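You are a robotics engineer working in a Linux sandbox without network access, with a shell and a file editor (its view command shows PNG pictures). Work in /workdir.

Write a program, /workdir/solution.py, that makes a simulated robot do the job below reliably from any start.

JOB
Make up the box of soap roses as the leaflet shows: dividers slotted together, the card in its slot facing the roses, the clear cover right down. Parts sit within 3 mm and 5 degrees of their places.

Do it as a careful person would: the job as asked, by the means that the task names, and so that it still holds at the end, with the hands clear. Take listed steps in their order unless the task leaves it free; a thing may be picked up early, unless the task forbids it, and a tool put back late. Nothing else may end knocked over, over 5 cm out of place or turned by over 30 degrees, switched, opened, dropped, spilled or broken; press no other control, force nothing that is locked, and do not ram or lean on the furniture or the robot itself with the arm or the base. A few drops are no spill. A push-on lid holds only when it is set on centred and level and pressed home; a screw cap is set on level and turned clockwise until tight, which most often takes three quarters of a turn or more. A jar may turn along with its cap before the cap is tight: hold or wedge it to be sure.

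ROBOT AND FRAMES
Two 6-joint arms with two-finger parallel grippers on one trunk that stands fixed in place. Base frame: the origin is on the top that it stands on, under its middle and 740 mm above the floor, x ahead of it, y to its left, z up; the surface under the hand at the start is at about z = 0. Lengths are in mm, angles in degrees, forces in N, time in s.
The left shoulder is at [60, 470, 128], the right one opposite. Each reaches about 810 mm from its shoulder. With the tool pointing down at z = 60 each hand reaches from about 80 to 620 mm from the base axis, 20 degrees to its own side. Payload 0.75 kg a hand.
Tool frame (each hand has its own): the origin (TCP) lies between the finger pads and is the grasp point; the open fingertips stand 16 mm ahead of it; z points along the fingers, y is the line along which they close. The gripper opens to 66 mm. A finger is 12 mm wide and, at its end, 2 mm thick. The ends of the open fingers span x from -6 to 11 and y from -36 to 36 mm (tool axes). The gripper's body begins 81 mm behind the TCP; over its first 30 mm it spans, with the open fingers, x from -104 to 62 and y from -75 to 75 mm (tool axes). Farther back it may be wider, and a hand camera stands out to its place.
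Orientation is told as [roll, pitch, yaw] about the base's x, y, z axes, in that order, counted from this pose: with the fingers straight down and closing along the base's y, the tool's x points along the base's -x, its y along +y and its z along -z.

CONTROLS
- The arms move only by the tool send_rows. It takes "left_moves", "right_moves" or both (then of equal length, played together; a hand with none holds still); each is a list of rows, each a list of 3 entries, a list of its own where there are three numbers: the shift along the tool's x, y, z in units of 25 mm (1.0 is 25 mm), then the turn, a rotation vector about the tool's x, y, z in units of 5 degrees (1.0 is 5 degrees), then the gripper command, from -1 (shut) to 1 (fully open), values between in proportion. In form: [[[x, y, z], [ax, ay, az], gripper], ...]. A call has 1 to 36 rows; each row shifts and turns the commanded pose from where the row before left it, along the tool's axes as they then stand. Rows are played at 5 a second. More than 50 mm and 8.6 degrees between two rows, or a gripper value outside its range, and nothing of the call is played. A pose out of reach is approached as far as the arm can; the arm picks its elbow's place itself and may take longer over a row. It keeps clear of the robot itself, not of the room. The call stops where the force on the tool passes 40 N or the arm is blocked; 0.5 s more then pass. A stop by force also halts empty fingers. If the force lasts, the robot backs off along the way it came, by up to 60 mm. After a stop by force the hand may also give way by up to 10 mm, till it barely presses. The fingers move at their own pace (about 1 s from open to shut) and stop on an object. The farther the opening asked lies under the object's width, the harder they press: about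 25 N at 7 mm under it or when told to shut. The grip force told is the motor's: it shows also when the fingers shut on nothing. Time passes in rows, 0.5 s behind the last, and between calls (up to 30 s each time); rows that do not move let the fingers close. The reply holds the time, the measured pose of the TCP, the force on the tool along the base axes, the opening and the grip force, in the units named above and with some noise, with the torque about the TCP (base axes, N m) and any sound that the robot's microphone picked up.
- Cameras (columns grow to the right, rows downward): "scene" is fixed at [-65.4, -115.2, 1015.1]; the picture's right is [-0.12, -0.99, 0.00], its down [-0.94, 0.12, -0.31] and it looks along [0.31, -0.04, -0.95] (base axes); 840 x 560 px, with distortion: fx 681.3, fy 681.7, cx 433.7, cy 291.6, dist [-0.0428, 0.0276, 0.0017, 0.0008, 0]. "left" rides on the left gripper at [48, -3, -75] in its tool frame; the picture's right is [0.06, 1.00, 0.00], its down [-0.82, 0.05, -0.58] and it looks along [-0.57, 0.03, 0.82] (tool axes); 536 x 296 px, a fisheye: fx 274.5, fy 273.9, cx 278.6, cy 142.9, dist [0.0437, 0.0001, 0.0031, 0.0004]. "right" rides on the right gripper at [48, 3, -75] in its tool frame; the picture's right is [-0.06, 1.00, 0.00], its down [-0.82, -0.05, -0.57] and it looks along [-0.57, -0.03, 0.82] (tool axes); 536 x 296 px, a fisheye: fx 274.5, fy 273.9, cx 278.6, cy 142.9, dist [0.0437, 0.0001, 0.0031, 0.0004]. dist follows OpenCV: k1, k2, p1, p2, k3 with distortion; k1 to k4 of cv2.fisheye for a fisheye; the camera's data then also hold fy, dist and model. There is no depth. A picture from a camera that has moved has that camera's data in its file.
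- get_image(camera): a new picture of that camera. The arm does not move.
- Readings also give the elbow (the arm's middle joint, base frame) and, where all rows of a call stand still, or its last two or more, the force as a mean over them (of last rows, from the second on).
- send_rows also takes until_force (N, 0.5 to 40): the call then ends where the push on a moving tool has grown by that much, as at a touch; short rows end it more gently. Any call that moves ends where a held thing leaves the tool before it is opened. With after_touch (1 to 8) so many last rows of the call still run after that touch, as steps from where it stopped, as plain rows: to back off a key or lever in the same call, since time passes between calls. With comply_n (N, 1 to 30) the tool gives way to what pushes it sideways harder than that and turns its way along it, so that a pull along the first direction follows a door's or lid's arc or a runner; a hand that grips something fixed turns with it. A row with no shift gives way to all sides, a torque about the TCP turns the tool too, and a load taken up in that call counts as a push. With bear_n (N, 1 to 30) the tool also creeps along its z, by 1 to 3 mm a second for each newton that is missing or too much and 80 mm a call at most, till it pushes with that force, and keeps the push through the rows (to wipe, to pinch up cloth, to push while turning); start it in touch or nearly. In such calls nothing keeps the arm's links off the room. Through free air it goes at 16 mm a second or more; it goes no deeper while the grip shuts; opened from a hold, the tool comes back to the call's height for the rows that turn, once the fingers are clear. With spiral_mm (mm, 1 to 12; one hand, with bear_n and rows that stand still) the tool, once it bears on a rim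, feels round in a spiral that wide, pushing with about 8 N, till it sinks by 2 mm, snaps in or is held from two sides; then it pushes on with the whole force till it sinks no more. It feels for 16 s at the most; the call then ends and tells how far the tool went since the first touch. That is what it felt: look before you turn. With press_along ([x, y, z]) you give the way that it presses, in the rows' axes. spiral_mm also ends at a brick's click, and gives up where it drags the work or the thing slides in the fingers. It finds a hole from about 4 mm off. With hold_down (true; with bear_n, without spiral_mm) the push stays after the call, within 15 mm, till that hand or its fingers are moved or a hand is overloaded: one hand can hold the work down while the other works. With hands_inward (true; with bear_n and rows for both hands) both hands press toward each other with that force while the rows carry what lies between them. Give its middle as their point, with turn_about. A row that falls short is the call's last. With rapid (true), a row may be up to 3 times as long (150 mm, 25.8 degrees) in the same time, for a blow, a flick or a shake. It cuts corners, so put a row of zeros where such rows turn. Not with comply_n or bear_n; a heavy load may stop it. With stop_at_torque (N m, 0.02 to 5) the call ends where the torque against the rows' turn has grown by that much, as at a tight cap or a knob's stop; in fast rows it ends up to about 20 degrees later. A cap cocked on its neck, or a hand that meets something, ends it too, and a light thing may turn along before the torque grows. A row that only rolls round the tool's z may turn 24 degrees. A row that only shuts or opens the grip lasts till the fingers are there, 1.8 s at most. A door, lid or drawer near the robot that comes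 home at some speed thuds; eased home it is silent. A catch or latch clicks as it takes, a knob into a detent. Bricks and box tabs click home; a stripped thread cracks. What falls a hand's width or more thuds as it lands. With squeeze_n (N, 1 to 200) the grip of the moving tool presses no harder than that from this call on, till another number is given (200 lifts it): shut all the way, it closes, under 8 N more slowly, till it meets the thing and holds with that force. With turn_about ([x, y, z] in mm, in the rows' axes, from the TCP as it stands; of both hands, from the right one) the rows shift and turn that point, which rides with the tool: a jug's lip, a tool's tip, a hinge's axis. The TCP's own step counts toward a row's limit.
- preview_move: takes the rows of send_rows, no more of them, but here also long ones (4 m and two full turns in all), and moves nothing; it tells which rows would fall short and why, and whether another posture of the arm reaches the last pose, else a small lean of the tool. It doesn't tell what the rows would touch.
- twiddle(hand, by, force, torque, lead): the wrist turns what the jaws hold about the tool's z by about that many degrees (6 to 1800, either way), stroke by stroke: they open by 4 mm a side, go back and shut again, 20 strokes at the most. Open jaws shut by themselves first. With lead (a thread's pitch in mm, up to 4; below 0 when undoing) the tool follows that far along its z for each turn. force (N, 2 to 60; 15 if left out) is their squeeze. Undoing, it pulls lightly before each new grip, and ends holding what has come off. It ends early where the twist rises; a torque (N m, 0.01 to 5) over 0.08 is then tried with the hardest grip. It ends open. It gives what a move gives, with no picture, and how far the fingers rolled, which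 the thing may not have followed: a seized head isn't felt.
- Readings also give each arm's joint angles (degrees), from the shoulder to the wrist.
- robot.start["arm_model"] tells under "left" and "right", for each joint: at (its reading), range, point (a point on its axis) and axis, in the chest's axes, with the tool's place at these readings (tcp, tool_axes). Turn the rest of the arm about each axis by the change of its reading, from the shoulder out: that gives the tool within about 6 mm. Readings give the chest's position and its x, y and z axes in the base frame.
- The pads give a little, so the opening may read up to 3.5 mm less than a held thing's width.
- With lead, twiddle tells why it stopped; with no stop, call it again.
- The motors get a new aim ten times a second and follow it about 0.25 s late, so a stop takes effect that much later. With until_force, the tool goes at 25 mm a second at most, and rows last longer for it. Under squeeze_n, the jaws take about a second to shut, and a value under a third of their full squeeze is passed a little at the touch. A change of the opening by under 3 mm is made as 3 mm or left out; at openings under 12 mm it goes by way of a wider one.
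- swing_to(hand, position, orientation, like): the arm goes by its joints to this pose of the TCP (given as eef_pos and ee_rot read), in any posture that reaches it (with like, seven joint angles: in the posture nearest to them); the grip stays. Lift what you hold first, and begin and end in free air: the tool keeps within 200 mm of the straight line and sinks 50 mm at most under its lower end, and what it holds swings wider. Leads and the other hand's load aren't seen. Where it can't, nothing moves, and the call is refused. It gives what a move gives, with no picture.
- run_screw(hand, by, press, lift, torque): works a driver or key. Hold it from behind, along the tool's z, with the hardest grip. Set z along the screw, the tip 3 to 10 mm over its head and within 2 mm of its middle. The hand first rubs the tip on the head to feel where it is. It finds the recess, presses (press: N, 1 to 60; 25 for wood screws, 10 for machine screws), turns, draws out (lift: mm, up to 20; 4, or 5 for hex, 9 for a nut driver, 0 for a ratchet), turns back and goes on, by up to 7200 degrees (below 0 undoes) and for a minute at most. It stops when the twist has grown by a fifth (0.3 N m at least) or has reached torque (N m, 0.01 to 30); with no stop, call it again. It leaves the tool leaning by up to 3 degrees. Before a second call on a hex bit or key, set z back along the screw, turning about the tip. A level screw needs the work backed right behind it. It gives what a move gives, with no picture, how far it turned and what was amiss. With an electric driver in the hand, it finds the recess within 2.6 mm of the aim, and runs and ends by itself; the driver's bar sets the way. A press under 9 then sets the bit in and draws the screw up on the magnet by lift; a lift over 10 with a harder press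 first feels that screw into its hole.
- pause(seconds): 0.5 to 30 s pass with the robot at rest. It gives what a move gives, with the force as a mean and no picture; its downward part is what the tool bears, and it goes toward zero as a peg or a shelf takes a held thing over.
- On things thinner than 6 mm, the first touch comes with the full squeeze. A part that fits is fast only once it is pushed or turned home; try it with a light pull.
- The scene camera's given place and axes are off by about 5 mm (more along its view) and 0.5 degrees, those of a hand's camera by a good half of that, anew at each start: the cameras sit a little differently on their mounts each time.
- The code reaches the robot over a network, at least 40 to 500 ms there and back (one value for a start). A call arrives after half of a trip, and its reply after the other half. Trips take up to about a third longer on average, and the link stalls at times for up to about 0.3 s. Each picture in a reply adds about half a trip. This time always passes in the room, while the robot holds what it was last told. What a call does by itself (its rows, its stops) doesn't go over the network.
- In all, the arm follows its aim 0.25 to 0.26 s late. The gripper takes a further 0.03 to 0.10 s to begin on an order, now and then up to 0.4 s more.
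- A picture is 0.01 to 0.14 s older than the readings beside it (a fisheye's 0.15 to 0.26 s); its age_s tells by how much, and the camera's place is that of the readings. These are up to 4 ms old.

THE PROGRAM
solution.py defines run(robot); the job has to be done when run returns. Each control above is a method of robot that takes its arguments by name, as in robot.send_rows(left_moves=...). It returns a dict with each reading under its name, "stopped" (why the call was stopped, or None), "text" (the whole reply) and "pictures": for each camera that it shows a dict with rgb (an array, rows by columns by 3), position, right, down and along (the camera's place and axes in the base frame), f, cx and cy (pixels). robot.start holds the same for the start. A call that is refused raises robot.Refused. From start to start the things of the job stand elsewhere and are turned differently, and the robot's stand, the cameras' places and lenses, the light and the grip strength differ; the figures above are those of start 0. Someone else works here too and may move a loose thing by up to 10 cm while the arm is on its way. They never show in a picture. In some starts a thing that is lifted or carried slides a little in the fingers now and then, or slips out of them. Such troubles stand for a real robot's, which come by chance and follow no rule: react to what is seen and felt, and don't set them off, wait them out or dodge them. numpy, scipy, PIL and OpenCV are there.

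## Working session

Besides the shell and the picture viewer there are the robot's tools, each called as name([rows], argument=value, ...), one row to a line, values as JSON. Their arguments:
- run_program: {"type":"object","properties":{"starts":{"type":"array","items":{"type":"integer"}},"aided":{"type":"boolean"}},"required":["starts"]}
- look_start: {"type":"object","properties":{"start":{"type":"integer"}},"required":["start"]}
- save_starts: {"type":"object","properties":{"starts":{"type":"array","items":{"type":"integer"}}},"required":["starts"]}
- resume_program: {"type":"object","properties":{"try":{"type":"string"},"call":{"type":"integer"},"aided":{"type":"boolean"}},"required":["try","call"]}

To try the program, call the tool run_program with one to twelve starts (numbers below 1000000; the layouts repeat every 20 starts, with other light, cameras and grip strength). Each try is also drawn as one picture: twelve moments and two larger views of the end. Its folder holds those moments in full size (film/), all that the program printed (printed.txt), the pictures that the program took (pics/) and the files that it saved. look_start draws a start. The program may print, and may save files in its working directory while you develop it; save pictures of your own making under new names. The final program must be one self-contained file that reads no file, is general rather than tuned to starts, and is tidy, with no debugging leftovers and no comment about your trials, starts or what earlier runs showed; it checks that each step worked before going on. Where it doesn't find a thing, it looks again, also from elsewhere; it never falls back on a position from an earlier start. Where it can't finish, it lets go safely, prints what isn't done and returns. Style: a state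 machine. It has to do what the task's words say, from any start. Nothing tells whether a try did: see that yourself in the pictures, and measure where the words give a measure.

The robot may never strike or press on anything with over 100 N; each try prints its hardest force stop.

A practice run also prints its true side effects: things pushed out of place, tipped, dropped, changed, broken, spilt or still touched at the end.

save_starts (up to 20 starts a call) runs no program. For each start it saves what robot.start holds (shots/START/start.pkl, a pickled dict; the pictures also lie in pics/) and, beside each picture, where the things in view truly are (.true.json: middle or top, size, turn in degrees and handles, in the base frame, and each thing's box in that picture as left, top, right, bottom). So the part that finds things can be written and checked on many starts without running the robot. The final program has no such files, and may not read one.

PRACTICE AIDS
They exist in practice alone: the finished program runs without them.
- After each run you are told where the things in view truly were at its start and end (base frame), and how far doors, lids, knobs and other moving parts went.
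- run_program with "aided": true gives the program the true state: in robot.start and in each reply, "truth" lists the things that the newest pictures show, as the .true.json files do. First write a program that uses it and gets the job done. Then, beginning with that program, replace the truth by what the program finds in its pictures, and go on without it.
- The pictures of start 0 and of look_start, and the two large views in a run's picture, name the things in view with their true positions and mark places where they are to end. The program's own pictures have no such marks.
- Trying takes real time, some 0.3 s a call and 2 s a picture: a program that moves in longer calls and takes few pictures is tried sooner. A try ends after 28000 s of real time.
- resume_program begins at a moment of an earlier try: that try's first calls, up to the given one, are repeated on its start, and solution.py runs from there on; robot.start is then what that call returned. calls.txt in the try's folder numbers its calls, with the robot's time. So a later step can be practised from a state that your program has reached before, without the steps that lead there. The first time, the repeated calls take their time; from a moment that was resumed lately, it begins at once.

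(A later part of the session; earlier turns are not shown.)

View /workdir/dev/a.png

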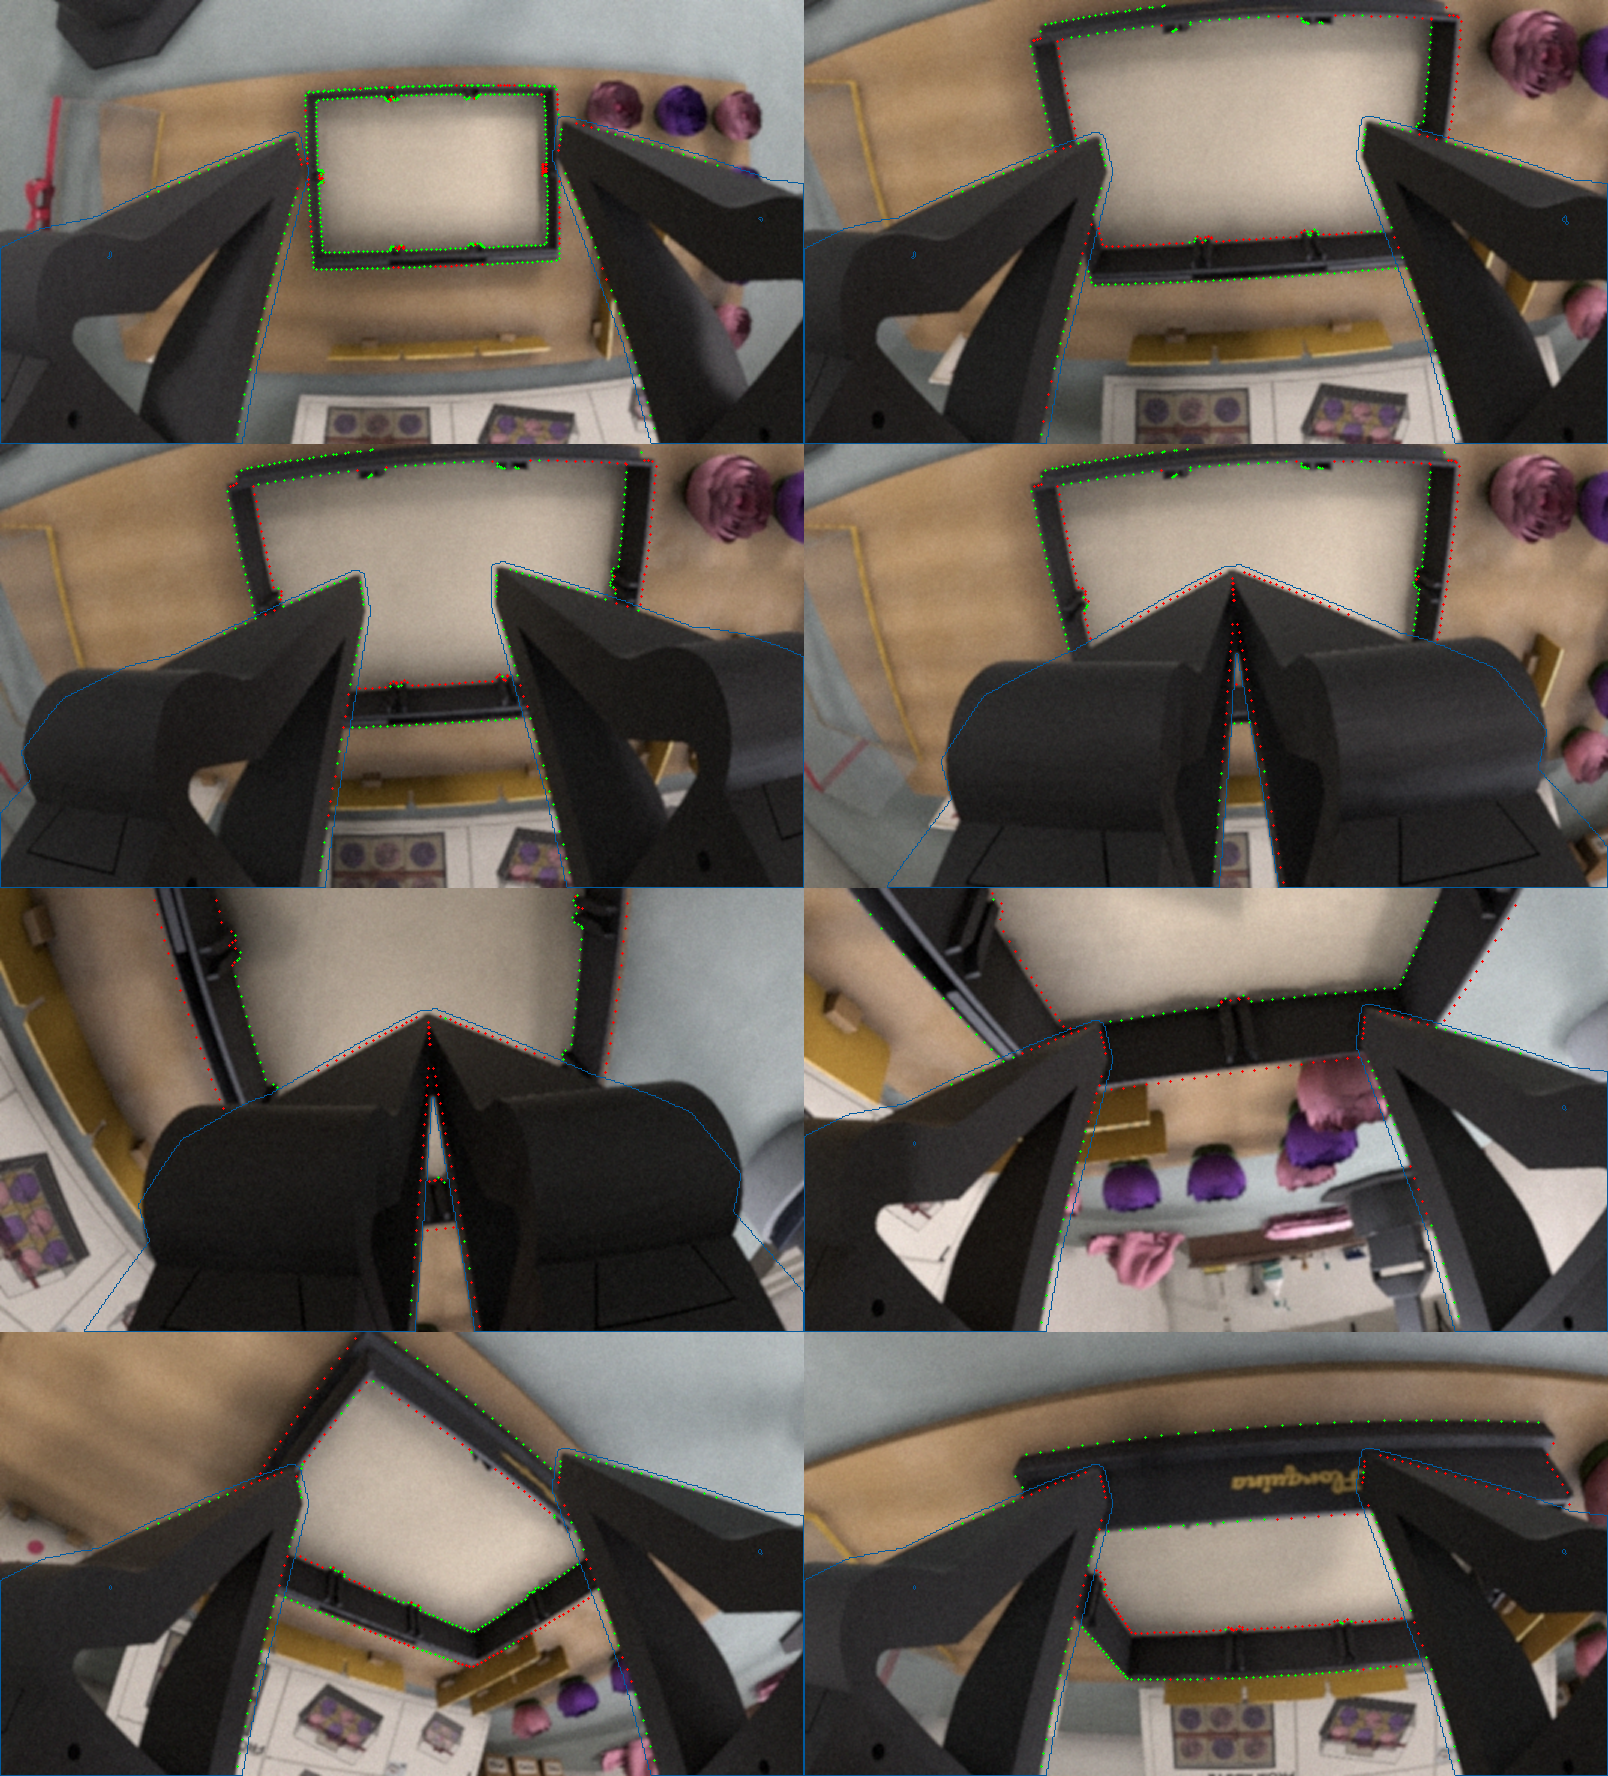

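```bash
cd /workdir; ls; ls src dev runs; wc -l src/*.py dev/*.py; cat src/a_geometry.py
```

```text
dev
pics
runs
shots
solution.py
src
start0
dev:
a.png
b.png
base.py
build.py
cam.py
core.py
edge.py
fit_finger.py
fit_tray.py
head.py
kin.py
m0.png
m1.png
m2.png
m3.png
m4.png
mont.py
t1.py
tab.py
tray_fit.pkl
viz.py

runs:
002_start1
003_start0
004_start0
005_start0
006_start0

src:
a_geometry.py
b_models.py
c_vision.py
d_world.py
  154 src/a_geometry.py
  130 src/b_models.py
   99 src/c_vision.py
  249 src/d_world.py
   16 dev/base.py
    6 dev/build.py
   34 dev/cam.py
  632 dev/core.py
   24 dev/edge.py
   53 dev/fit_finger.py
   87 dev/fit_tray.py
   45 dev/head.py
   22 dev/kin.py
   12 dev/mont.py
   24 dev/t1.py
   16 dev/tab.py
   18 dev/viz.py
 1621 total
"""Makes up the box of soap roses: dividers, card, roses and cover, in the leaflet's order.

The arms' readings are off by degrees, so every hand-camera picture is fitted to edge models of
the fingers and the parts. One Kalman filter holds the arms' errors and the parts' poses.
Lengths are in mm and angles in degrees; a pose is a 4 x 4 matrix.
"""
import copy
import itertools

import cv2
import numpy as np
from scipy.ndimage import map_coordinates

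HANDS = ("left", "right")
OTHER = {"left": "right", "right": "left"}


class Trouble(Exception):
    """A step did not work out as planned."""


# ---------------------------------------------------------------- poses

def pose(shift=(0, 0, 0), turn=(0, 0, 0)):
    T = np.eye(4)
    T[:3, :3] = cv2.Rodrigues(np.radians(np.array(turn, float)))[0]
    T[:3, 3] = shift
    return T


def pose6(v):
    return pose(v[:3], v[3:6])


def turn(x=0.0, y=0.0, z=0.0):
    return pose(turn=(0, 0, z)) @ pose(turn=(0, y, 0)) @ pose(turn=(x, 0, 0))


def inverse(T):
    U = np.eye(4)
    U[:3, :3] = T[:3, :3].T
    U[:3, 3] = -T[:3, :3].T @ T[:3, 3]
    return U


def apply(T, points):
    return np.asarray(points, float) @ T[:3, :3].T + T[:3, 3]


def rotation_vector(R):
    v = np.array([R[2, 1] - R[1, 2], R[0, 2] - R[2, 0], R[1, 0] - R[0, 1]]) / 2
    sine, cosine = np.linalg.norm(v), (R[0, 0] + R[1, 1] + R[2, 2] - 1) / 2
    if cosine < -0.99:
        return np.degrees(cv2.Rodrigues(np.ascontiguousarray(R[:3, :3]))[0].ravel())
    return np.degrees(v * np.arctan2(sine, cosine) / max(sine, 1e-12))


def twist(T):
    return np.r_[T[:3, 3], rotation_vector(T)]


def difference(A, B):
    """The shift and the turn, along the base axes, that take pose B to pose A."""
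    return np.r_[A[:3, 3] - B[:3, 3], rotation_vector(A[:3, :3] @ B[:3, :3].T)]


def between(A, B, share):
    d = difference(B, A) * share
    T = pose(turn=d[3:]) @ A
    T[:3, 3] = A[:3, 3] + d[:3]
    return T


def raised(T, height):
    return pose((0, 0, height)) @ T


def heading(T):
    return np.degrees(np.arctan2(T[1, 0], T[0, 0]))


def wrap(angle, period=360.0):
    return (angle + period / 2) % period - period / 2


def unit(v):
    return v / np.maximum(np.linalg.norm(v, axis=-1, keepdims=True), 1e-12)


def norm(v):
    return np.linalg.norm(v, axis=-1)


DOWN = np.diag([-1.0, 1.0, -1.0, 1.0])


def tool_pose(position, yaw=0.0, lean=0.0):
    """The tool pointing down, its camera looking towards yaw, leant so that it points ahead."""
    return pose(position) @ turn(y=-lean, z=yaw) @ DOWN


class Chain:
    """An arm's six joints as the robot describes them."""
    JOINTS = [0, 1, 3, 4, 5, 6]

    def __init__(self, start, hand):
        model = start["arm_model"][hand]
        chest = np.eye(4)
        chest[:3, :3] = np.transpose(start["chest axes"])
        chest[:3, 3] = start["chest position"]
        self.zero = np.array(model["at"])[self.JOINTS]
        self.limits = np.array(model["range"])[self.JOINTS]
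        self.points = apply(chest, np.array(model["point"])[self.JOINTS])
        self.axes = unit(np.array(model["axis"])[self.JOINTS] @ chest[:3, :3].T)
        u, _, v = np.linalg.svd(chest[:3, :3] @ np.transpose(model["tool_axes"]))
        self.tool = pose(apply(chest, model["tcp"]))
        self.tool[:3, :3] = u @ v
        self.shoulder = self.points[1]

    def frames(self, q):
        """The tool's pose, and each joint's axis and a point on it."""
        T, axes, points = np.eye(4), np.empty((6, 3)), np.empty((6, 3))
        for j, angle in enumerate(q - self.zero):
            axes[j] = T[:3, :3] @ self.axes[j]
            points[j] = T[:3, :3] @ self.points[j] + T[:3, 3]
            step = pose(turn=self.axes[j] * angle)
            step[:3, 3] = self.points[j] - step[:3, :3] @ self.points[j]
            T = T @ step
        return T @ self.tool, axes, points

    def forward(self, q):
        return self.frames(q)[0]

    def jacobian(self, q):
        T, axes, points = self.frames(q)
        return T, np.r_[np.radians(np.cross(axes, T[:3, 3] - points)).T, axes.T]

    def solve(self, T, q):
        """The joint angles near q that give the pose T, or None."""
        q = np.array(q, float)
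        for _ in range(40):
            now, J = self.jacobian(q)
            error = difference(T, now)
            if np.abs(error).max() < 2e-3:
                return q
            step = np.linalg.solve(J.T @ J + 1e-4 * np.eye(6), J.T @ error)
            q += step * min(1.0, 20 / np.abs(step).max())
        return None

    def leverage(self, q):
        """The hand's lever about each joint, in units of the forearm's length."""
        T, axes, points = self.frames(q)
        arms = apply(T, (0, 0, -90)) - points
        return (arms[:, 0] * axes[:, 1] - arms[:, 1] * axes[:, 0]) / 300
```

```bash
cd /workdir; cat src/b_models.py src/c_vision.py
```

```text
# ---------------------------------------------------------------- what the things look like

class Shape:
    """Boxes that make up a thing, and sample points on the edges that may show as its outline."""

    def __init__(self, colour):
        self.colour = colour
        self.boxes, self.tinted = np.empty((0, 6)), np.empty(0, bool)
        self.points, self.tangents = np.empty((0, 3)), np.empty((0, 3))

    def box(self, a, b, tinted=True):
        self.boxes = np.vstack([self.boxes, np.r_[np.minimum(a, b), np.maximum(a, b)]])
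        self.tinted = np.r_[self.tinted, tinted]

    def edge(self, a, b, step=4.0):
        a, b = np.array(a, float), np.array(b, float)
        count = max(1, round(norm(b - a) / step))
        shares = (np.arange(count) + 0.5) / count
        self.points = np.vstack([self.points, a + shares[:, None] * (b - a)])
        self.tangents = np.vstack([self.tangents, np.tile(unit(b - a), (count, 1))])

    def ring(self, x, front, back, z, step=4.0):
        corners = [(-x, front, z), (x, front, z), (x, back, z), (-x, back, z)]
        for a, b in zip(corners, corners[1:] + corners[:1]):
            self.edge(a, b, step)


BOARD_TOP = 9.0

# The tray's axes: x along its length, y towards the card's pocket, z up from its foot.
TRAY = dict(inner=94.0, front=-66.5, back=59.5, floor=9.0, outer=95.6, outer_front=-68.1,
            outer_back=67.5, top=36.0, ledge=9.0, pitch=62.8, middle=-3.5, rib=4.0)


def tray_shape(g=TRAY):
    s = Shape("dark")
    inner, outer, floor, top = g["inner"], g["outer"], g["floor"], g["top"]
    s.box((-inner, g["front"], floor - 1), (inner, g["back"], floor), tinted=False)
    s.box((-102, -74, 0), (102, 74, floor - 1))
    for wall, face, edge in ((g["outer_front"], g["front"], -74), (g["outer_back"], g["back"], 74)):
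        s.box((-outer, wall, 0), (outer, face, top))
        s.box((-102, wall, 0), (102, edge, g["ledge"]))
    for side in (-1, 1):
        s.box((side * inner, g["outer_front"], 0), (side * outer, g["outer_back"], top))
        s.box((side * outer, -74, 0), (side * 102, 74, g["ledge"]))
        for y in (g["outer_front"], g["outer_back"]):
            s.edge((side * outer, y, g["ledge"] + 2), (side * outer, y, top - 2))
    s.ring(inner, g["front"], g["back"], floor)
    s.ring(inner, g["front"], g["back"], top)
    s.ring(outer, g["outer_front"], g["outer_back"], top)
    s.ring(102, -74, 74, 0, 6.0)
    s.ring(102, -74, 74, g["ledge"], 6.0)
    guides = [((side * inner, g["middle"], 0), (-side, 0, 0)) for side in (-1, 1)]
    guides += [((side * g["pitch"] / 2, y, 0), (0, way, 0))
               for side in (-1, 1) for y, way in ((g["front"], 1), (g["back"], -1))]
    for foot, inward in guides:
        out, across = np.array(inward) * g["rib"], np.cross(inward, (0, 0, 1))
        low, high = np.array([0, 0, floor]), np.array([0, 0, top - 8])
        for side in (-1, 1):
            a, b = foot + across * side * 1.5, foot + across * side * 4.8
            s.box(a + low, b + out + high + (0, 0, 3))
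            s.edge(a + out + low, b + out + low)
            for p in (a, b):
                s.edge(p + low + out * 0.3, p + out + low, 2.0)
                s.edge(p + out + low, p + out + high, 3.0)
    return s


def plate_shape(colour, length, thickness, height, notches=()):
    """An upright plate along x, with its foot at z = 0; notches are (x, z0, z1)."""
    s = Shape(colour)
    s.length, s.thickness, s.height = length, thickness, height
    x, y = length / 2, thickness / 2
    cuts = [-x] + [n[0] + side * 1.4 for n in notches for side in (-1, 1)] + [x]
    for i, (x0, x1) in enumerate(zip(cuts, cuts[1:])):
        if i % 2:
            _, z0, z1 = notches[i // 2]
            s.box((x0, -y, 0 if z0 else z1), (x1, y, z0 if z0 else height))
            for xe, ye in itertools.product((x0, x1), (-y, y)):
                s.edge((xe, ye, z0 + 3), (xe, ye, z1 - 4), 3.0)
            continue
        s.box((x0, -y, 0), (x1, y, height))
        for ye, z in itertools.product((-y, y), (0, height)):
            s.edge((x0 + 3, ye, z), (x1 - 3, ye, z), 3.0)
    for xe in (-x, x):
        for ye in (-y, y):
            s.edge((xe, ye, 2), (xe, ye, height - 1), 2.0)
        for z in (0, height):
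            s.edge((xe, -0.3, z), (xe, 0.3, z), 0.2)
    return s


SHAPES = {
    "tray": tray_shape(),
    "long divider": plate_shape("gold", 187, 2, 28, [(x * TRAY["pitch"] / 2, 14, 28) for x in (-1, 1)]),
    "first short divider": plate_shape("gold", 125, 2, 28, [(0, 0, 14)]),
    "second short divider": plate_shape("gold", 125, 2, 28, [(0, 0, 14)]),
    "card": plate_shape("white", 72, 1, 58),
}

FINGER_TIP = np.array([2.6, 0.0, 16.0])
FULL_OPENING = 66.0
CAMERA_MOUNT = {"left": pose((47.6, -2.9, -75.6), (-28.07, -26.46, 83.65)),
                "right": pose((47.6, 2.85, -74.8), (-26.88, -28.53, 90.21))}


def finger_edges(opening):
    """Points on the fingers' straight outline edges, their tangents, and the way into the finger."""
    lines = (((5.6, 0.1, 16), (-0.4, 0.1, 16), 5, (0, 1, 0)),
             ((-4.3, 0.63, 10.7), (-25.2, 6.4, -47.3), 24, (0, 1, 0)),
             ((8.2, 2.85, 13.2), (15.2, 17.6, -21.3), 16, (-1, 0, 0)))
    points, tangents, inward = [], [], []
    for side, (a, b, count, into) in itertools.product((-1, 1), lines):
        mirror = np.array([1, side, 1])
        points.append((np.linspace(a, b, count) + (0, opening / 2, 0)) * mirror)
        tangents.append(np.tile(unit(np.subtract(b, a)) * mirror, (count, 1)))
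        inward.append(np.tile(into * mirror, (count, 1)))
    return np.vstack(points), np.vstack(tangents), np.vstack(inward)


# Convex pieces of one finger, with y counted from its inner face.
FINGER_PIECES = (
    [(7.7, 0, 16), (-2.5, 0, 16), (7.7, 1.7, 16), (-2.5, 1.7, 16), (17, 21.6, -30.6), (17, 4.5, -30.6),
     (-19.3, 4.7, -30.6), (-19.3, 21.6, -30.6)],
    [(-19.3, 4.7, -30.6), (-30, 7.7, -60), (-30, 30, -60), (5, 7.7, -62), (5, 30, -62), (10, 21, -30.6)],
    [(23.6, 6, -43), (23.6, 19.5, -43), (25, 23, -50), (24, 24.5, -57), (24, 7, -57), (17, 21.6, -31),
     (12, 26, -60), (12, 7, -60)],
    [(22, 7, -58), (22, 23, -58), (22, 27, -74), (22, 8, -74), (0, 27, -70), (0, 8, -70)])


# ---------------------------------------------------------------- pictures

class Picture:
    """A hand camera's picture with its fisheye model and the arm's readings at that time."""

    def __init__(self, data, hand, joints, opening):
        self.hand, self.joints, self.opening = hand, np.array(joints), opening
        self.rgb = np.asarray(data["rgb"], np.float32)
        self.size = np.array(self.rgb.shape[1::-1])
        self.focal = np.array([data["f"], data["fy"]])
        self.centre = np.array([data["cx"], data["cy"]])
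        self.dist = np.asarray(data["dist"], float)
        self.camera = None
        self.free = None
        red, green, blue = np.moveaxis(self.rgb, 2, 0)
        self.level = np.percentile(red[:len(red) // 3], 70)
        self.channels = {"dark": -red, "white": (green + 2 * blue) / 3,
                         "gold": (red + green) / 2 - 1.35 * blue, "red": red - 1.25 * green}

    def stretch(self, angle):
        return 1 + angle ** 2 * np.polyval(self.dist[::-1], angle ** 2)

    def project(self, points):
        radius = norm(points[..., :2]) + 1e-9
        angle = np.arctan2(radius, points[..., 2])
        scale = np.minimum(angle, 1.6) * self.stretch(np.minimum(angle, 1.6)) / radius
        return points[..., :2] * scale[..., None] * self.focal + self.centre

    def rays(self, pixels):
        flat = (np.asarray(pixels, float) - self.centre) / self.focal
        radius = norm(flat) + 1e-9
        angle = radius
        for _ in range(5):
            angle = radius / self.stretch(angle)
        return np.concatenate([flat * (np.sin(angle) / radius)[..., None], np.cos(angle)[..., None]], -1)

    def inside(self, pixels, margin=3):
        return ((pixels >= margin) & (pixels <= self.size - 1 - margin)).all(-1)

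    def clear(self, pixels):
        """Which pixels lie in the picture and off the hand's own fingers."""
        column, row = np.moveaxis(np.clip(np.rint(pixels), 0, self.size - 1).astype(int), -1, 0)
        return self.inside(pixels) & self.free[row, column]

    def mask_fingers(self, mount, margin):
        mask = np.zeros(self.rgb.shape[:2], np.uint8)
        for side, piece in itertools.product((-1, 1), FINGER_PIECES):
            corners = (np.array(piece) + (0, self.opening / 2, 0)) * (1, side, 1)
            filled = np.linspace(corners[:, None], corners[None], 5).reshape(-1, 3)
            pixels = np.rint(self.project(apply(inverse(mount), filled))).astype(np.int32)
            cv2.fillConvexPoly(mask, cv2.convexHull(pixels), 1)
        disc = cv2.getStructuringElement(cv2.MORPH_ELLIPSE, (2 * margin + 1,) * 2)
        self.free = cv2.dilate(mask, disc) == 0

    def pixels(self, points):
        """Where points of the base frame show."""
        return self.project(apply(inverse(self.camera), points))

    def on_plane(self, pixels, z):
        rays = self.rays(pixels) @ self.camera[:3, :3].T
        return self.camera[:3, 3] + rays * ((z - self.camera[2, 3]) / np.minimum(rays[..., 2:], -1e-3))

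    def sample(self, points, image=None):
        """The image's values at points of the base frame, and which of these are in sight."""
        pixels = self.pixels(points)
        image = self.rgb if image is None else image
        grid = pixels.astype(np.float32).reshape(-1, pixels.shape[-2], 2)
        values = cv2.remap(image, grid, None, cv2.INTER_LINEAR, borderMode=cv2.BORDER_REPLICATE)
        return values.reshape(pixels.shape[:-1] + image.shape[2:]), self.clear(pixels)

    def find_edges(self, colour, pixels, normals, reach):
        """Along each normal, which points out of the thing: the offset and the size of the best step."""
        span = np.ceil(np.max(reach)) + 2
        steps = np.arange(-span, span + 0.1, 0.5)
        line = pixels[:, None] + normals[:, None] * steps[:, None]
        along = normals[:, None, ::-1] * (1, -1)
        spots = np.stack([line - along, line, line + along])
        profile = map_coordinates(self.channels[colour], [spots[..., 1], spots[..., 0]],
                                  order=1, mode="nearest").mean(0)
        drop, steps = profile[:, :-4] - profile[:, 4:], steps[2:-2]
        before, here, after = drop[:, :-2], drop[:, 1:-1], drop[:, 2:]
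        share = steps[1:-1] / np.reshape(reach, (-1, 1))
        peaks = (here >= before) & (here >= after) & (np.abs(share) <= 1)
        merit = np.where(peaks, here * np.exp(-0.4 * share ** 2), 0)
        at = np.arange(len(pixels)), merit.argmax(1)
        bend = np.minimum(before[at] - 2 * here[at] + after[at], -1e-6)
        offset = steps[1:-1][at[1]] + 0.25 * np.clip((before[at] - after[at]) / bend, -1, 1)
        return offset, np.where(merit[at] > 0, here[at], 0) / self.level


def hit_boxes(origin, rays, boxes):
    """For each ray, the distance to the first box that it meets, and that box's index."""
    with np.errstate(divide="ignore", invalid="ignore"):
        a, b = (boxes[:, :3] - origin) / rays[:, None], (boxes[:, 3:] - origin) / rays[:, None]
    enter, leave = np.minimum(a, b).max(2), np.maximum(a, b).min(2)
    enter[(enter > leave) | (enter < 0)] = np.inf
    return enter.min(1), enter.argmin(1)
```

```bash
cd /workdir; cat src/d_world.py; cat dev/build.py dev/viz.py dev/mont.py dev/t1.py dev/base.py
```

```text
# ---------------------------------------------------------------- the filter

ARM_SIGMA = np.r_[3, 1.5, 2, 4, 4, 3,  0, 0.7, 0.7, 0.7, 0.7, 0,  2.2, 1.8, 3.5, 0.25, 0.25, 0.25]
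ARM_DRIFT = 0.008
JOINT_NOISE = np.array([0.04, 0.04, 0.04, 0.06, 0.06, 0.06])
STANDING = np.array([1, 1, 0.003, 0.002, 0.002, 0.6])
LEAST_STEP = {"dark": 0.13, "gold": 0.08, "white": 0.08, "red": 0.08}


class Fit:
    """How well a thing's outline matched a picture."""

    def __init__(self, expected=0, matched=0):
        self.expected, self.matched = expected, matched
        self.share = matched / max(expected, 1)

    def __repr__(self):
        return f"{self.matched}/{self.expected}"


class World:
    """Joint offsets, sag and camera mount of both arms, and the poses of the parts, in one filter."""

    def __init__(self, chains):
        self.chains = chains
        sizes = [(hand, len(ARM_SIGMA)) for hand in HANDS] + [(name, 6) for name in SHAPES]
        sizes += [(hand + " play", 6) for hand in HANDS]
        ends = np.cumsum([size for _, size in sizes])
        self.slots = {name: np.arange(end - size, end) for (name, size), end in zip(sizes, ends)}
        self.x, self.P = np.zeros(ends[-1]), np.zeros((ends[-1], ends[-1]))
        for hand in HANDS:
            self.reset(hand, ARM_SIGMA)
        self.joints = {hand: chains[hand].zero for hand in HANDS}
        self.anchors, self.holders = {}, {}
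        self.balls = []

    def clone(self):
        twin = copy.copy(self)
        for name in ("x", "P", "joints", "anchors", "holders"):
            setattr(twin, name, copy.copy(getattr(self, name)))
        return twin

    def reset(self, name, sigma):
        i = self.slots[name]
        self.x[i], self.P[i, :], self.P[:, i] = 0, 0, 0
        self.P[i, i] = np.square(sigma)

    def loosen(self, name, sigma):
        i = self.slots[name][:len(sigma)]
        self.P[i, i] += np.square(sigma)

    def sigma(self, name):
        return np.sqrt(np.diag(self.P)[self.slots[name]])

    def moved(self, hand, joints):
        travel = np.abs(joints - self.joints[hand])
        self.loosen(hand, ARM_DRIFT * np.sqrt(travel + travel.mean()))
        self.reset(hand + " play", JOINT_NOISE)
        self.joints[hand] = joints

    def put(self, name, T, sigma, hand=None):
        """Sets a part's pose: in the base frame, or in the tool frame of the hand that holds it."""
        self.anchors[name], self.holders[name] = T, hand
        self.reset(name, sigma)

    def forget(self, name):
        self.anchors.pop(name, None)
        self.holders.pop(name, None)

    def joint_error(self, hand, q, x=None):
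        x = self.x if x is None else x
        arm = x[self.slots[hand]]
        return arm[:6] + arm[6:12] * self.chains[hand].leverage(q) + x[self.slots[hand + " play"]]

    def tool(self, hand, x=None):
        q = self.joints[hand]
        return self.chains[hand].forward(q + self.joint_error(hand, q, x))

    def mount(self, hand, x=None):
        x = self.x if x is None else x
        return CAMERA_MOUNT[hand] @ pose6(x[self.slots[hand][12:]])

    def grip(self, name, x=None):
        x = self.x if x is None else x
        return self.anchors[name] @ pose6(x[self.slots[name]])

    def pose(self, name):
        hand = self.holders[name]
        return self.tool(hand) @ self.grip(name) if hand else self.grip(name)

    def in_camera(self, hand, names, x):
        """The poses of the named parts (None: the hand's own tool) in that hand's camera frame."""
        used = {hand} | {self.holders[name] for name in names if name}
        tools = {h: self.tool(h, x) if h else np.eye(4) for h in used}
        camera = inverse(tools[hand] @ self.mount(hand, x))
        return {name: camera @ tools[self.holders[name]] @ self.grip(name, x) if name
                else camera @ tools[hand] for name in names}

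    def register(self, picture):
        hand = picture.hand
        picture.camera = self.tool(hand) @ self.mount(hand)
        picture.mask_fingers(self.mount(hand), 3 if self.sigma(hand)[12:15].max() < 1 else 12)

    def cast(self, hand, poses, rays):
        """Distance and colour name of the first known thing along rays in the camera frame."""
        depth, colours = np.full(len(rays), np.inf), np.full(len(rays), "", "U5")
        solids = [(T, SHAPES[name]) for name, T in poses.items() if name]
        camera = inverse(self.tool(hand) @ self.mount(hand))
        solids.append((camera @ self.tool(OTHER[hand]), HAND_SHAPE))
        for T, shape in solids:
            distance, index = hit_boxes(inverse(T)[:3, 3], rays @ T[:3, :3], shape.boxes)
            nearer = distance < depth
            depth[nearer] = distance[nearer]
            colours[nearer] = np.where(shape.tinted[index[nearer]], shape.colour, "")
        for centre, radius in self.balls:
            centre = apply(camera, centre)
            along = rays @ centre
            inside = radius ** 2 - centre @ centre + along ** 2
            distance = np.where((inside > 0) & (along > 0), along - np.sqrt(np.abs(inside)), np.inf)
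            colours[distance < depth] = "other"
            depth = np.minimum(depth, distance)
        return depth, colours

    def outline(self, picture, name, poses):
        """The sample points that should show as the thing's outline, with their outward normals."""
        T = poses[name]
        if name:
            points, tangents = SHAPES[name].points, SHAPES[name].tangents
        else:
            points, tangents, inward = finger_edges(picture.opening)
        seen = apply(T, points)
        pixels = picture.project(seen)
        along = picture.project(apply(T, points + 0.1 * tangents)) - pixels
        normals = unit(along)[:, ::-1] * (1, -1)
        if not name:
            into = picture.project(apply(T, points + 0.1 * inward)) - pixels
            keep = picture.inside(pixels)
            return points[keep], (normals * -np.sign((into * normals).sum(1))[:, None])[keep]
        keep = picture.clear(pixels) & (norm(along) * norm(seen) > 4)
        points, seen, pixels, normals = points[keep], seen[keep], pixels[keep], normals[keep]
        probes = pixels + normals * np.array([0, -0.4, 0.4, -1.6, 1.6])[:, None, None]
        depth, colours = self.cast(picture.hand, poses, picture.rays(probes.reshape(-1, 2)))
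        depth, colours = depth.reshape(5, -1), colours.reshape(5, -1)
        own = colours == SHAPES[name].colour
        keep = (depth[0] > norm(seen) - 1) & (own[1] != own[2]) & (own[1] == own[3]) & (own[2] == own[4])
        keep &= (colours != "other").all(0)
        return points[keep], (normals * np.where(own[1], 1, -1)[:, None])[keep]

    def fit(self, picture, names, reach=12):
        """Refines the filter by the named parts' outlines (None: the fingers) and rates the match."""
        hand, prior, x = picture.hand, self.P, self.x.copy()
        known = [None] + list(self.anchors)
        poses = self.in_camera(hand, known, x)
        blocks = {hand} | {self.holders[n] for n in names if n and self.holders[n]}
        blocks |= {b + " play" for b in blocks} | {n for n in names if n}
        slopes = {name: np.zeros((6, len(x))) for name in names}
        for i in np.concatenate([self.slots[b] for b in blocks]):
            nudged = self.in_camera(hand, names, x + 0.01 * (np.arange(len(x)) == i))
            for name in names:
                slopes[name][:, i] = twist(inverse(poses[name]) @ nudged[name]) / 0.01
        self.register(picture)
        for limit in (reach, reach * 0.7, reach * 0.45, reach * 0.3, 2.5, 2.5):
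            matches = {name: self.match(picture, name, poses, slopes[name], limit) for name in names}
            for _ in range(3):
                H, g, fits = np.zeros_like(prior), np.zeros(len(x)), {}
                for name, (points, normals, targets, scale, expected) in matches.items():
                    misses = ((targets - picture.project(apply(poses[name], points))) * normals).sum(1)
                    J = edge_slopes(picture, poses[name], points, normals) @ slopes[name]
                    weights = 1 / (1 + (misses / scale) ** 2) ** 2 / scale ** 2 / max(1, len(points) / 100)
                    H += J.T @ (J * weights[:, None])
                    g += J.T @ (weights * (misses + J @ (x - self.x)))
                    fits[name] = Fit(expected, int((np.abs(misses) < 1).sum()))
                P = np.linalg.solve(np.eye(len(x)) + prior @ H, prior)
                x = self.x + P @ g
                poses = self.in_camera(hand, known, x)
        self.x, self.P = x, (P + P.T) / 2
        self.register(picture)
        return fits

    def match(self, picture, name, poses, slopes, limit):
        points, normals = self.outline(picture, name, poses)
        pixels = picture.project(apply(poses[name], points))
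        if not len(points):
            return points, normals, pixels, np.ones(0), 0
        J = edge_slopes(picture, poses[name], points, normals) @ slopes
        reach = np.clip(np.minimum(3 * np.sqrt(((J @ self.P) * J).sum(1)), limit), 2.5, None)
        colour = SHAPES[name].colour if name else "dark"
        offsets, steps = picture.find_edges(colour, pixels, normals, reach)
        found = steps > LEAST_STEP[colour]
        targets = pixels + normals * offsets[:, None]
        scale = np.maximum(0.7, (reach - 1.5) * 0.7)
        return points[found], normals[found], targets[found], scale[found], len(points)


def edge_slopes(picture, T, points, normals):
    """How far each outline point moves along its normal for a small twist of the thing."""
    pixels = picture.project(apply(T, points))
    moves = np.stack([picture.project(apply(T, points + 0.01 * axis)) - pixels for axis in np.eye(3)], 2)
    shift = np.einsum("nk,nkj->nj", normals, moves) / 0.01
    return np.c_[shift, np.radians(np.cross(points, shift))]


def hand_shape():
    """Boxes round a nearly shut hand, as it hides things from the other hand's camera."""
    s = Shape("other")
    s.box((-7, -8, 4), (11, 8, 18))
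    s.box((-13, -15, -12), (15, 15, 4))
    s.box((-30, -30, -81), (28, 30, -12))
    s.box((-104, -75, -200), (62, 75, -75))
    return s


HAND_SHAPE = hand_shape()


# ---------------------------------------------------------------- finding things

def plan_grid(centre, half, step):
    """A square of points on a level plane."""
    u = np.arange(-half, half + step / 2, step)
    return np.stack(np.meshgrid(u, u, [0.0], indexing="ij"), -1)[:, :, 0] + centre


def search_tray(picture, centre, half=300):
    """The best match for the tray's dark rim: its score and its pose, which may be turned round."""
    step = 3.0
    grid = plan_grid((centre[0], centre[1], BOARD_TOP + TRAY["top"] - 2), half, step)
    rgb, seen = picture.sample(grid)
    value = rgb.max(2)
    dark = np.clip((0.55 - value / np.percentile(value[seen], 70)) / 0.15, 0, 1) * seen
    dark = dark.astype(np.float32)
    rim = (cv2.dilate(dark, np.ones((3, 3), np.uint8)) - 0.55) * seen
    light = (0.35 - dark) * seen
    patch, best = plan_grid((0, 0, 0), 150, step), (-np.inf, None)
    for yaw in np.arange(0, 180, 3.0):
        local = apply(turn(z=-yaw), patch)
        out = np.maximum(np.abs(local[..., 0]) - 94, np.abs(local[..., 1]) - 66)
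        score = 0
        for image, area in ((rim, np.abs(out) < 2), (light, (out < -14) & (out > -40)),
                            (light, (out > 16) & (out < 26))):
            weight = 2.0 if image is rim else 0.7
            score = score + weight * cv2.filter2D(image.astype(np.float32), -1, area / area.sum(),
                                                  borderType=cv2.BORDER_CONSTANT)
        at = np.unravel_index(score.argmax(), score.shape)
        if score[at] > best[0]:
            best = score[at], pose((*grid[at][:2], BOARD_TOP), (0, 0, yaw))
    return best
import glob,sys
src=''.join(open(f).read() for f in sorted(glob.glob('/workdir/src/*.py')))
open('/workdir/dev/core.py','w').write(src)
if len(sys.argv)>1:
    extra=''.join('\n\n'+open('/workdir/dev/'+f).read() for f in sys.argv[1:] if f!='final')
    open('/workdir/solution.py','w').write(src+extra)
import numpy as np,cv2
def overlay(C,w,pic,names,s=1.5,mask=True):
    im=cv2.resize(np.ascontiguousarray(pic.rgb[...,::-1]).astype(np.uint8),None,fx=s,fy=s,interpolation=cv2.INTER_CUBIC)
    poses=w.in_camera(pic.hand,[None]+list(w.anchors),w.x)
    if mask:
        cs,_=cv2.findContours(cv2.resize((~pic.free).astype(np.uint8),None,fx=s,fy=s,interpolation=cv2.INTER_NEAREST),cv2.RETR_LIST,cv2.CHAIN_APPROX_NONE);cv2.drawContours(im,cs,-1,(160,90,0),1)
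    for n in names:
        P,N=w.outline(pic,n,poses)
        if not len(P):continue
        uv=pic.project(C.apply(poses[n],P));col=C.SHAPES[n].colour if n else 'dark'
        o,g=pic.find_edges(col,uv,N,np.full(len(P),2.5))
        for p,ok in zip(uv,(abs(o)<1)&(g>C.LEAST_STEP[col])):
            cv2.circle(im,tuple(((p+.5)*s-.5).round().astype(int)),1,(0,255,0) if ok else (0,0,255),-1)
    return im
def sheet(ims,cols=2,out='/workdir/dev/a.png'):
    ims=list(ims)
    while len(ims)%cols:ims.append(np.zeros_like(ims[0]))
    cv2.imwrite(out,np.vstack([np.hstack(ims[i:i+cols]) for i in range(0,len(ims),cols)]))
import sys,glob
from PIL import Image,ImageDraw
def mont(files,out,cols=2,scale=1.6):
    ims=[Image.open(f).convert('RGB') for f in files]
    w,h=int(536*scale),int(296*scale)
    M=Image.new('RGB',(w*cols,h*((len(ims)+cols-1)//cols)))
    for i,(f,im) in enumerate(zip(files,ims)):
        im=im.resize((w,h),Image.BICUBIC);ImageDraw.Draw(im).text((3,3),f.split('/')[-1],fill=(255,255,0))
        M.paste(im,(w*(i%cols),h*(i//cols)))
    M.save(out)
if __name__=='__main__':
    mont(sys.argv[3:],'/workdir/dev/a.png',int(sys.argv[1]),float(sys.argv[2]))
import sys,pickle,time;sys.path.insert(0,'/workdir/dev')
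import core as C;from core import *;from viz import *
np.set_printoptions(precision=2,suppress=True,linewidth=200)
st,L=pickle.load(open('runs/004_start0/log.pkl','rb'));E=[e for e in L if 'pic' in e]
ch={h:Chain(st,h) for h in HANDS};w=World(ch)
def mkpic(e):
    r=e['r'];T=pose(r['right_eef_pos'])@turn(*r['right_ee_rot'])@DOWN
    return Picture(e['pic'],'right',ch['right'].solve(T,np.array(r['right_joint angles'])[Chain.JOINTS]),r['right_gripper_width'])
order=[26,25,27,21,22,23,20,15,0]+[i for i in range(1,30) if i not in(26,25,27,21,22,23,20,15)]
ims={};pics={}
w.joints['left']=w.joints['left']+[-30,0,0,0,0,0]
for n,i in enumerate(order):
    p=mkpic(E[i]);w.moved('right',p.joints);t=time.time()
    if n==0:
        print(w.fit(p,[None],20));sc,T=search_tray(p,(300,-150));print(sc,twist(T),time.time()-t)
        for f in(0,180):
            v=w.clone();c=p.camera;v.put('tray',T@turn(z=f),STANDING*40);print(f,v.fit(p,['tray'],12),twist(v.pose('tray')))
        w.put('tray',T@turn(z=180),STANDING*40)
    before=w.tool('right')
    f=w.fit(p,[None,'tray'] if p.opening>60 else ['tray'],20 if n<4 else 12)
    print(i,f,twist(w.pose('tray'))[[0,1,5]],difference(w.tool('right'),before),round(time.time()-t,2))
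    ims[i]=overlay(C,w,p,[None,'tray']);pics[i]=p
print(w.x[:36].reshape(2,-1)[1],w.sigma('right'))
sheet([ims[i] for i in(26,0,1,4,12,14,28,29)])
import numpy as np, pickle, time
from scipy.spatial.transform import Rotation as Rot
R0=np.diag([-1.,1.,-1.])
def pose(r,h):
    T=np.eye(4);T[:3,:3]=Rot.from_euler('xyz',r[h+'_ee_rot'],degrees=True).as_matrix()@R0;T[:3,3]=r[h+'_eef_pos'];return T
def mk(p,rpy):
    T=np.eye(4);T[:3,:3]=Rot.from_euler('xyz',rpy,degrees=True).as_matrix()@R0;T[:3,3]=p;return T
def rows(A,B,g,step=30,ang=7):
    rv=Rot.from_matrix(A[:3,:3].T@B[:3,:3]).as_rotvec(degrees=True)
    d=B[:3,3]-A[:3,3]
    n=int(max(1,np.ceil(np.linalg.norm(d)/step),np.ceil(np.linalg.norm(rv)/ang)))
    out=[];R=A[:3,:3]
    for i in range(n):
        out.append([(R.T@d/n/25).tolist(),(rv/n/5).tolist(),g])
        R=R@Rot.from_rotvec(rv/n,degrees=True).as_matrix()
    return out
```

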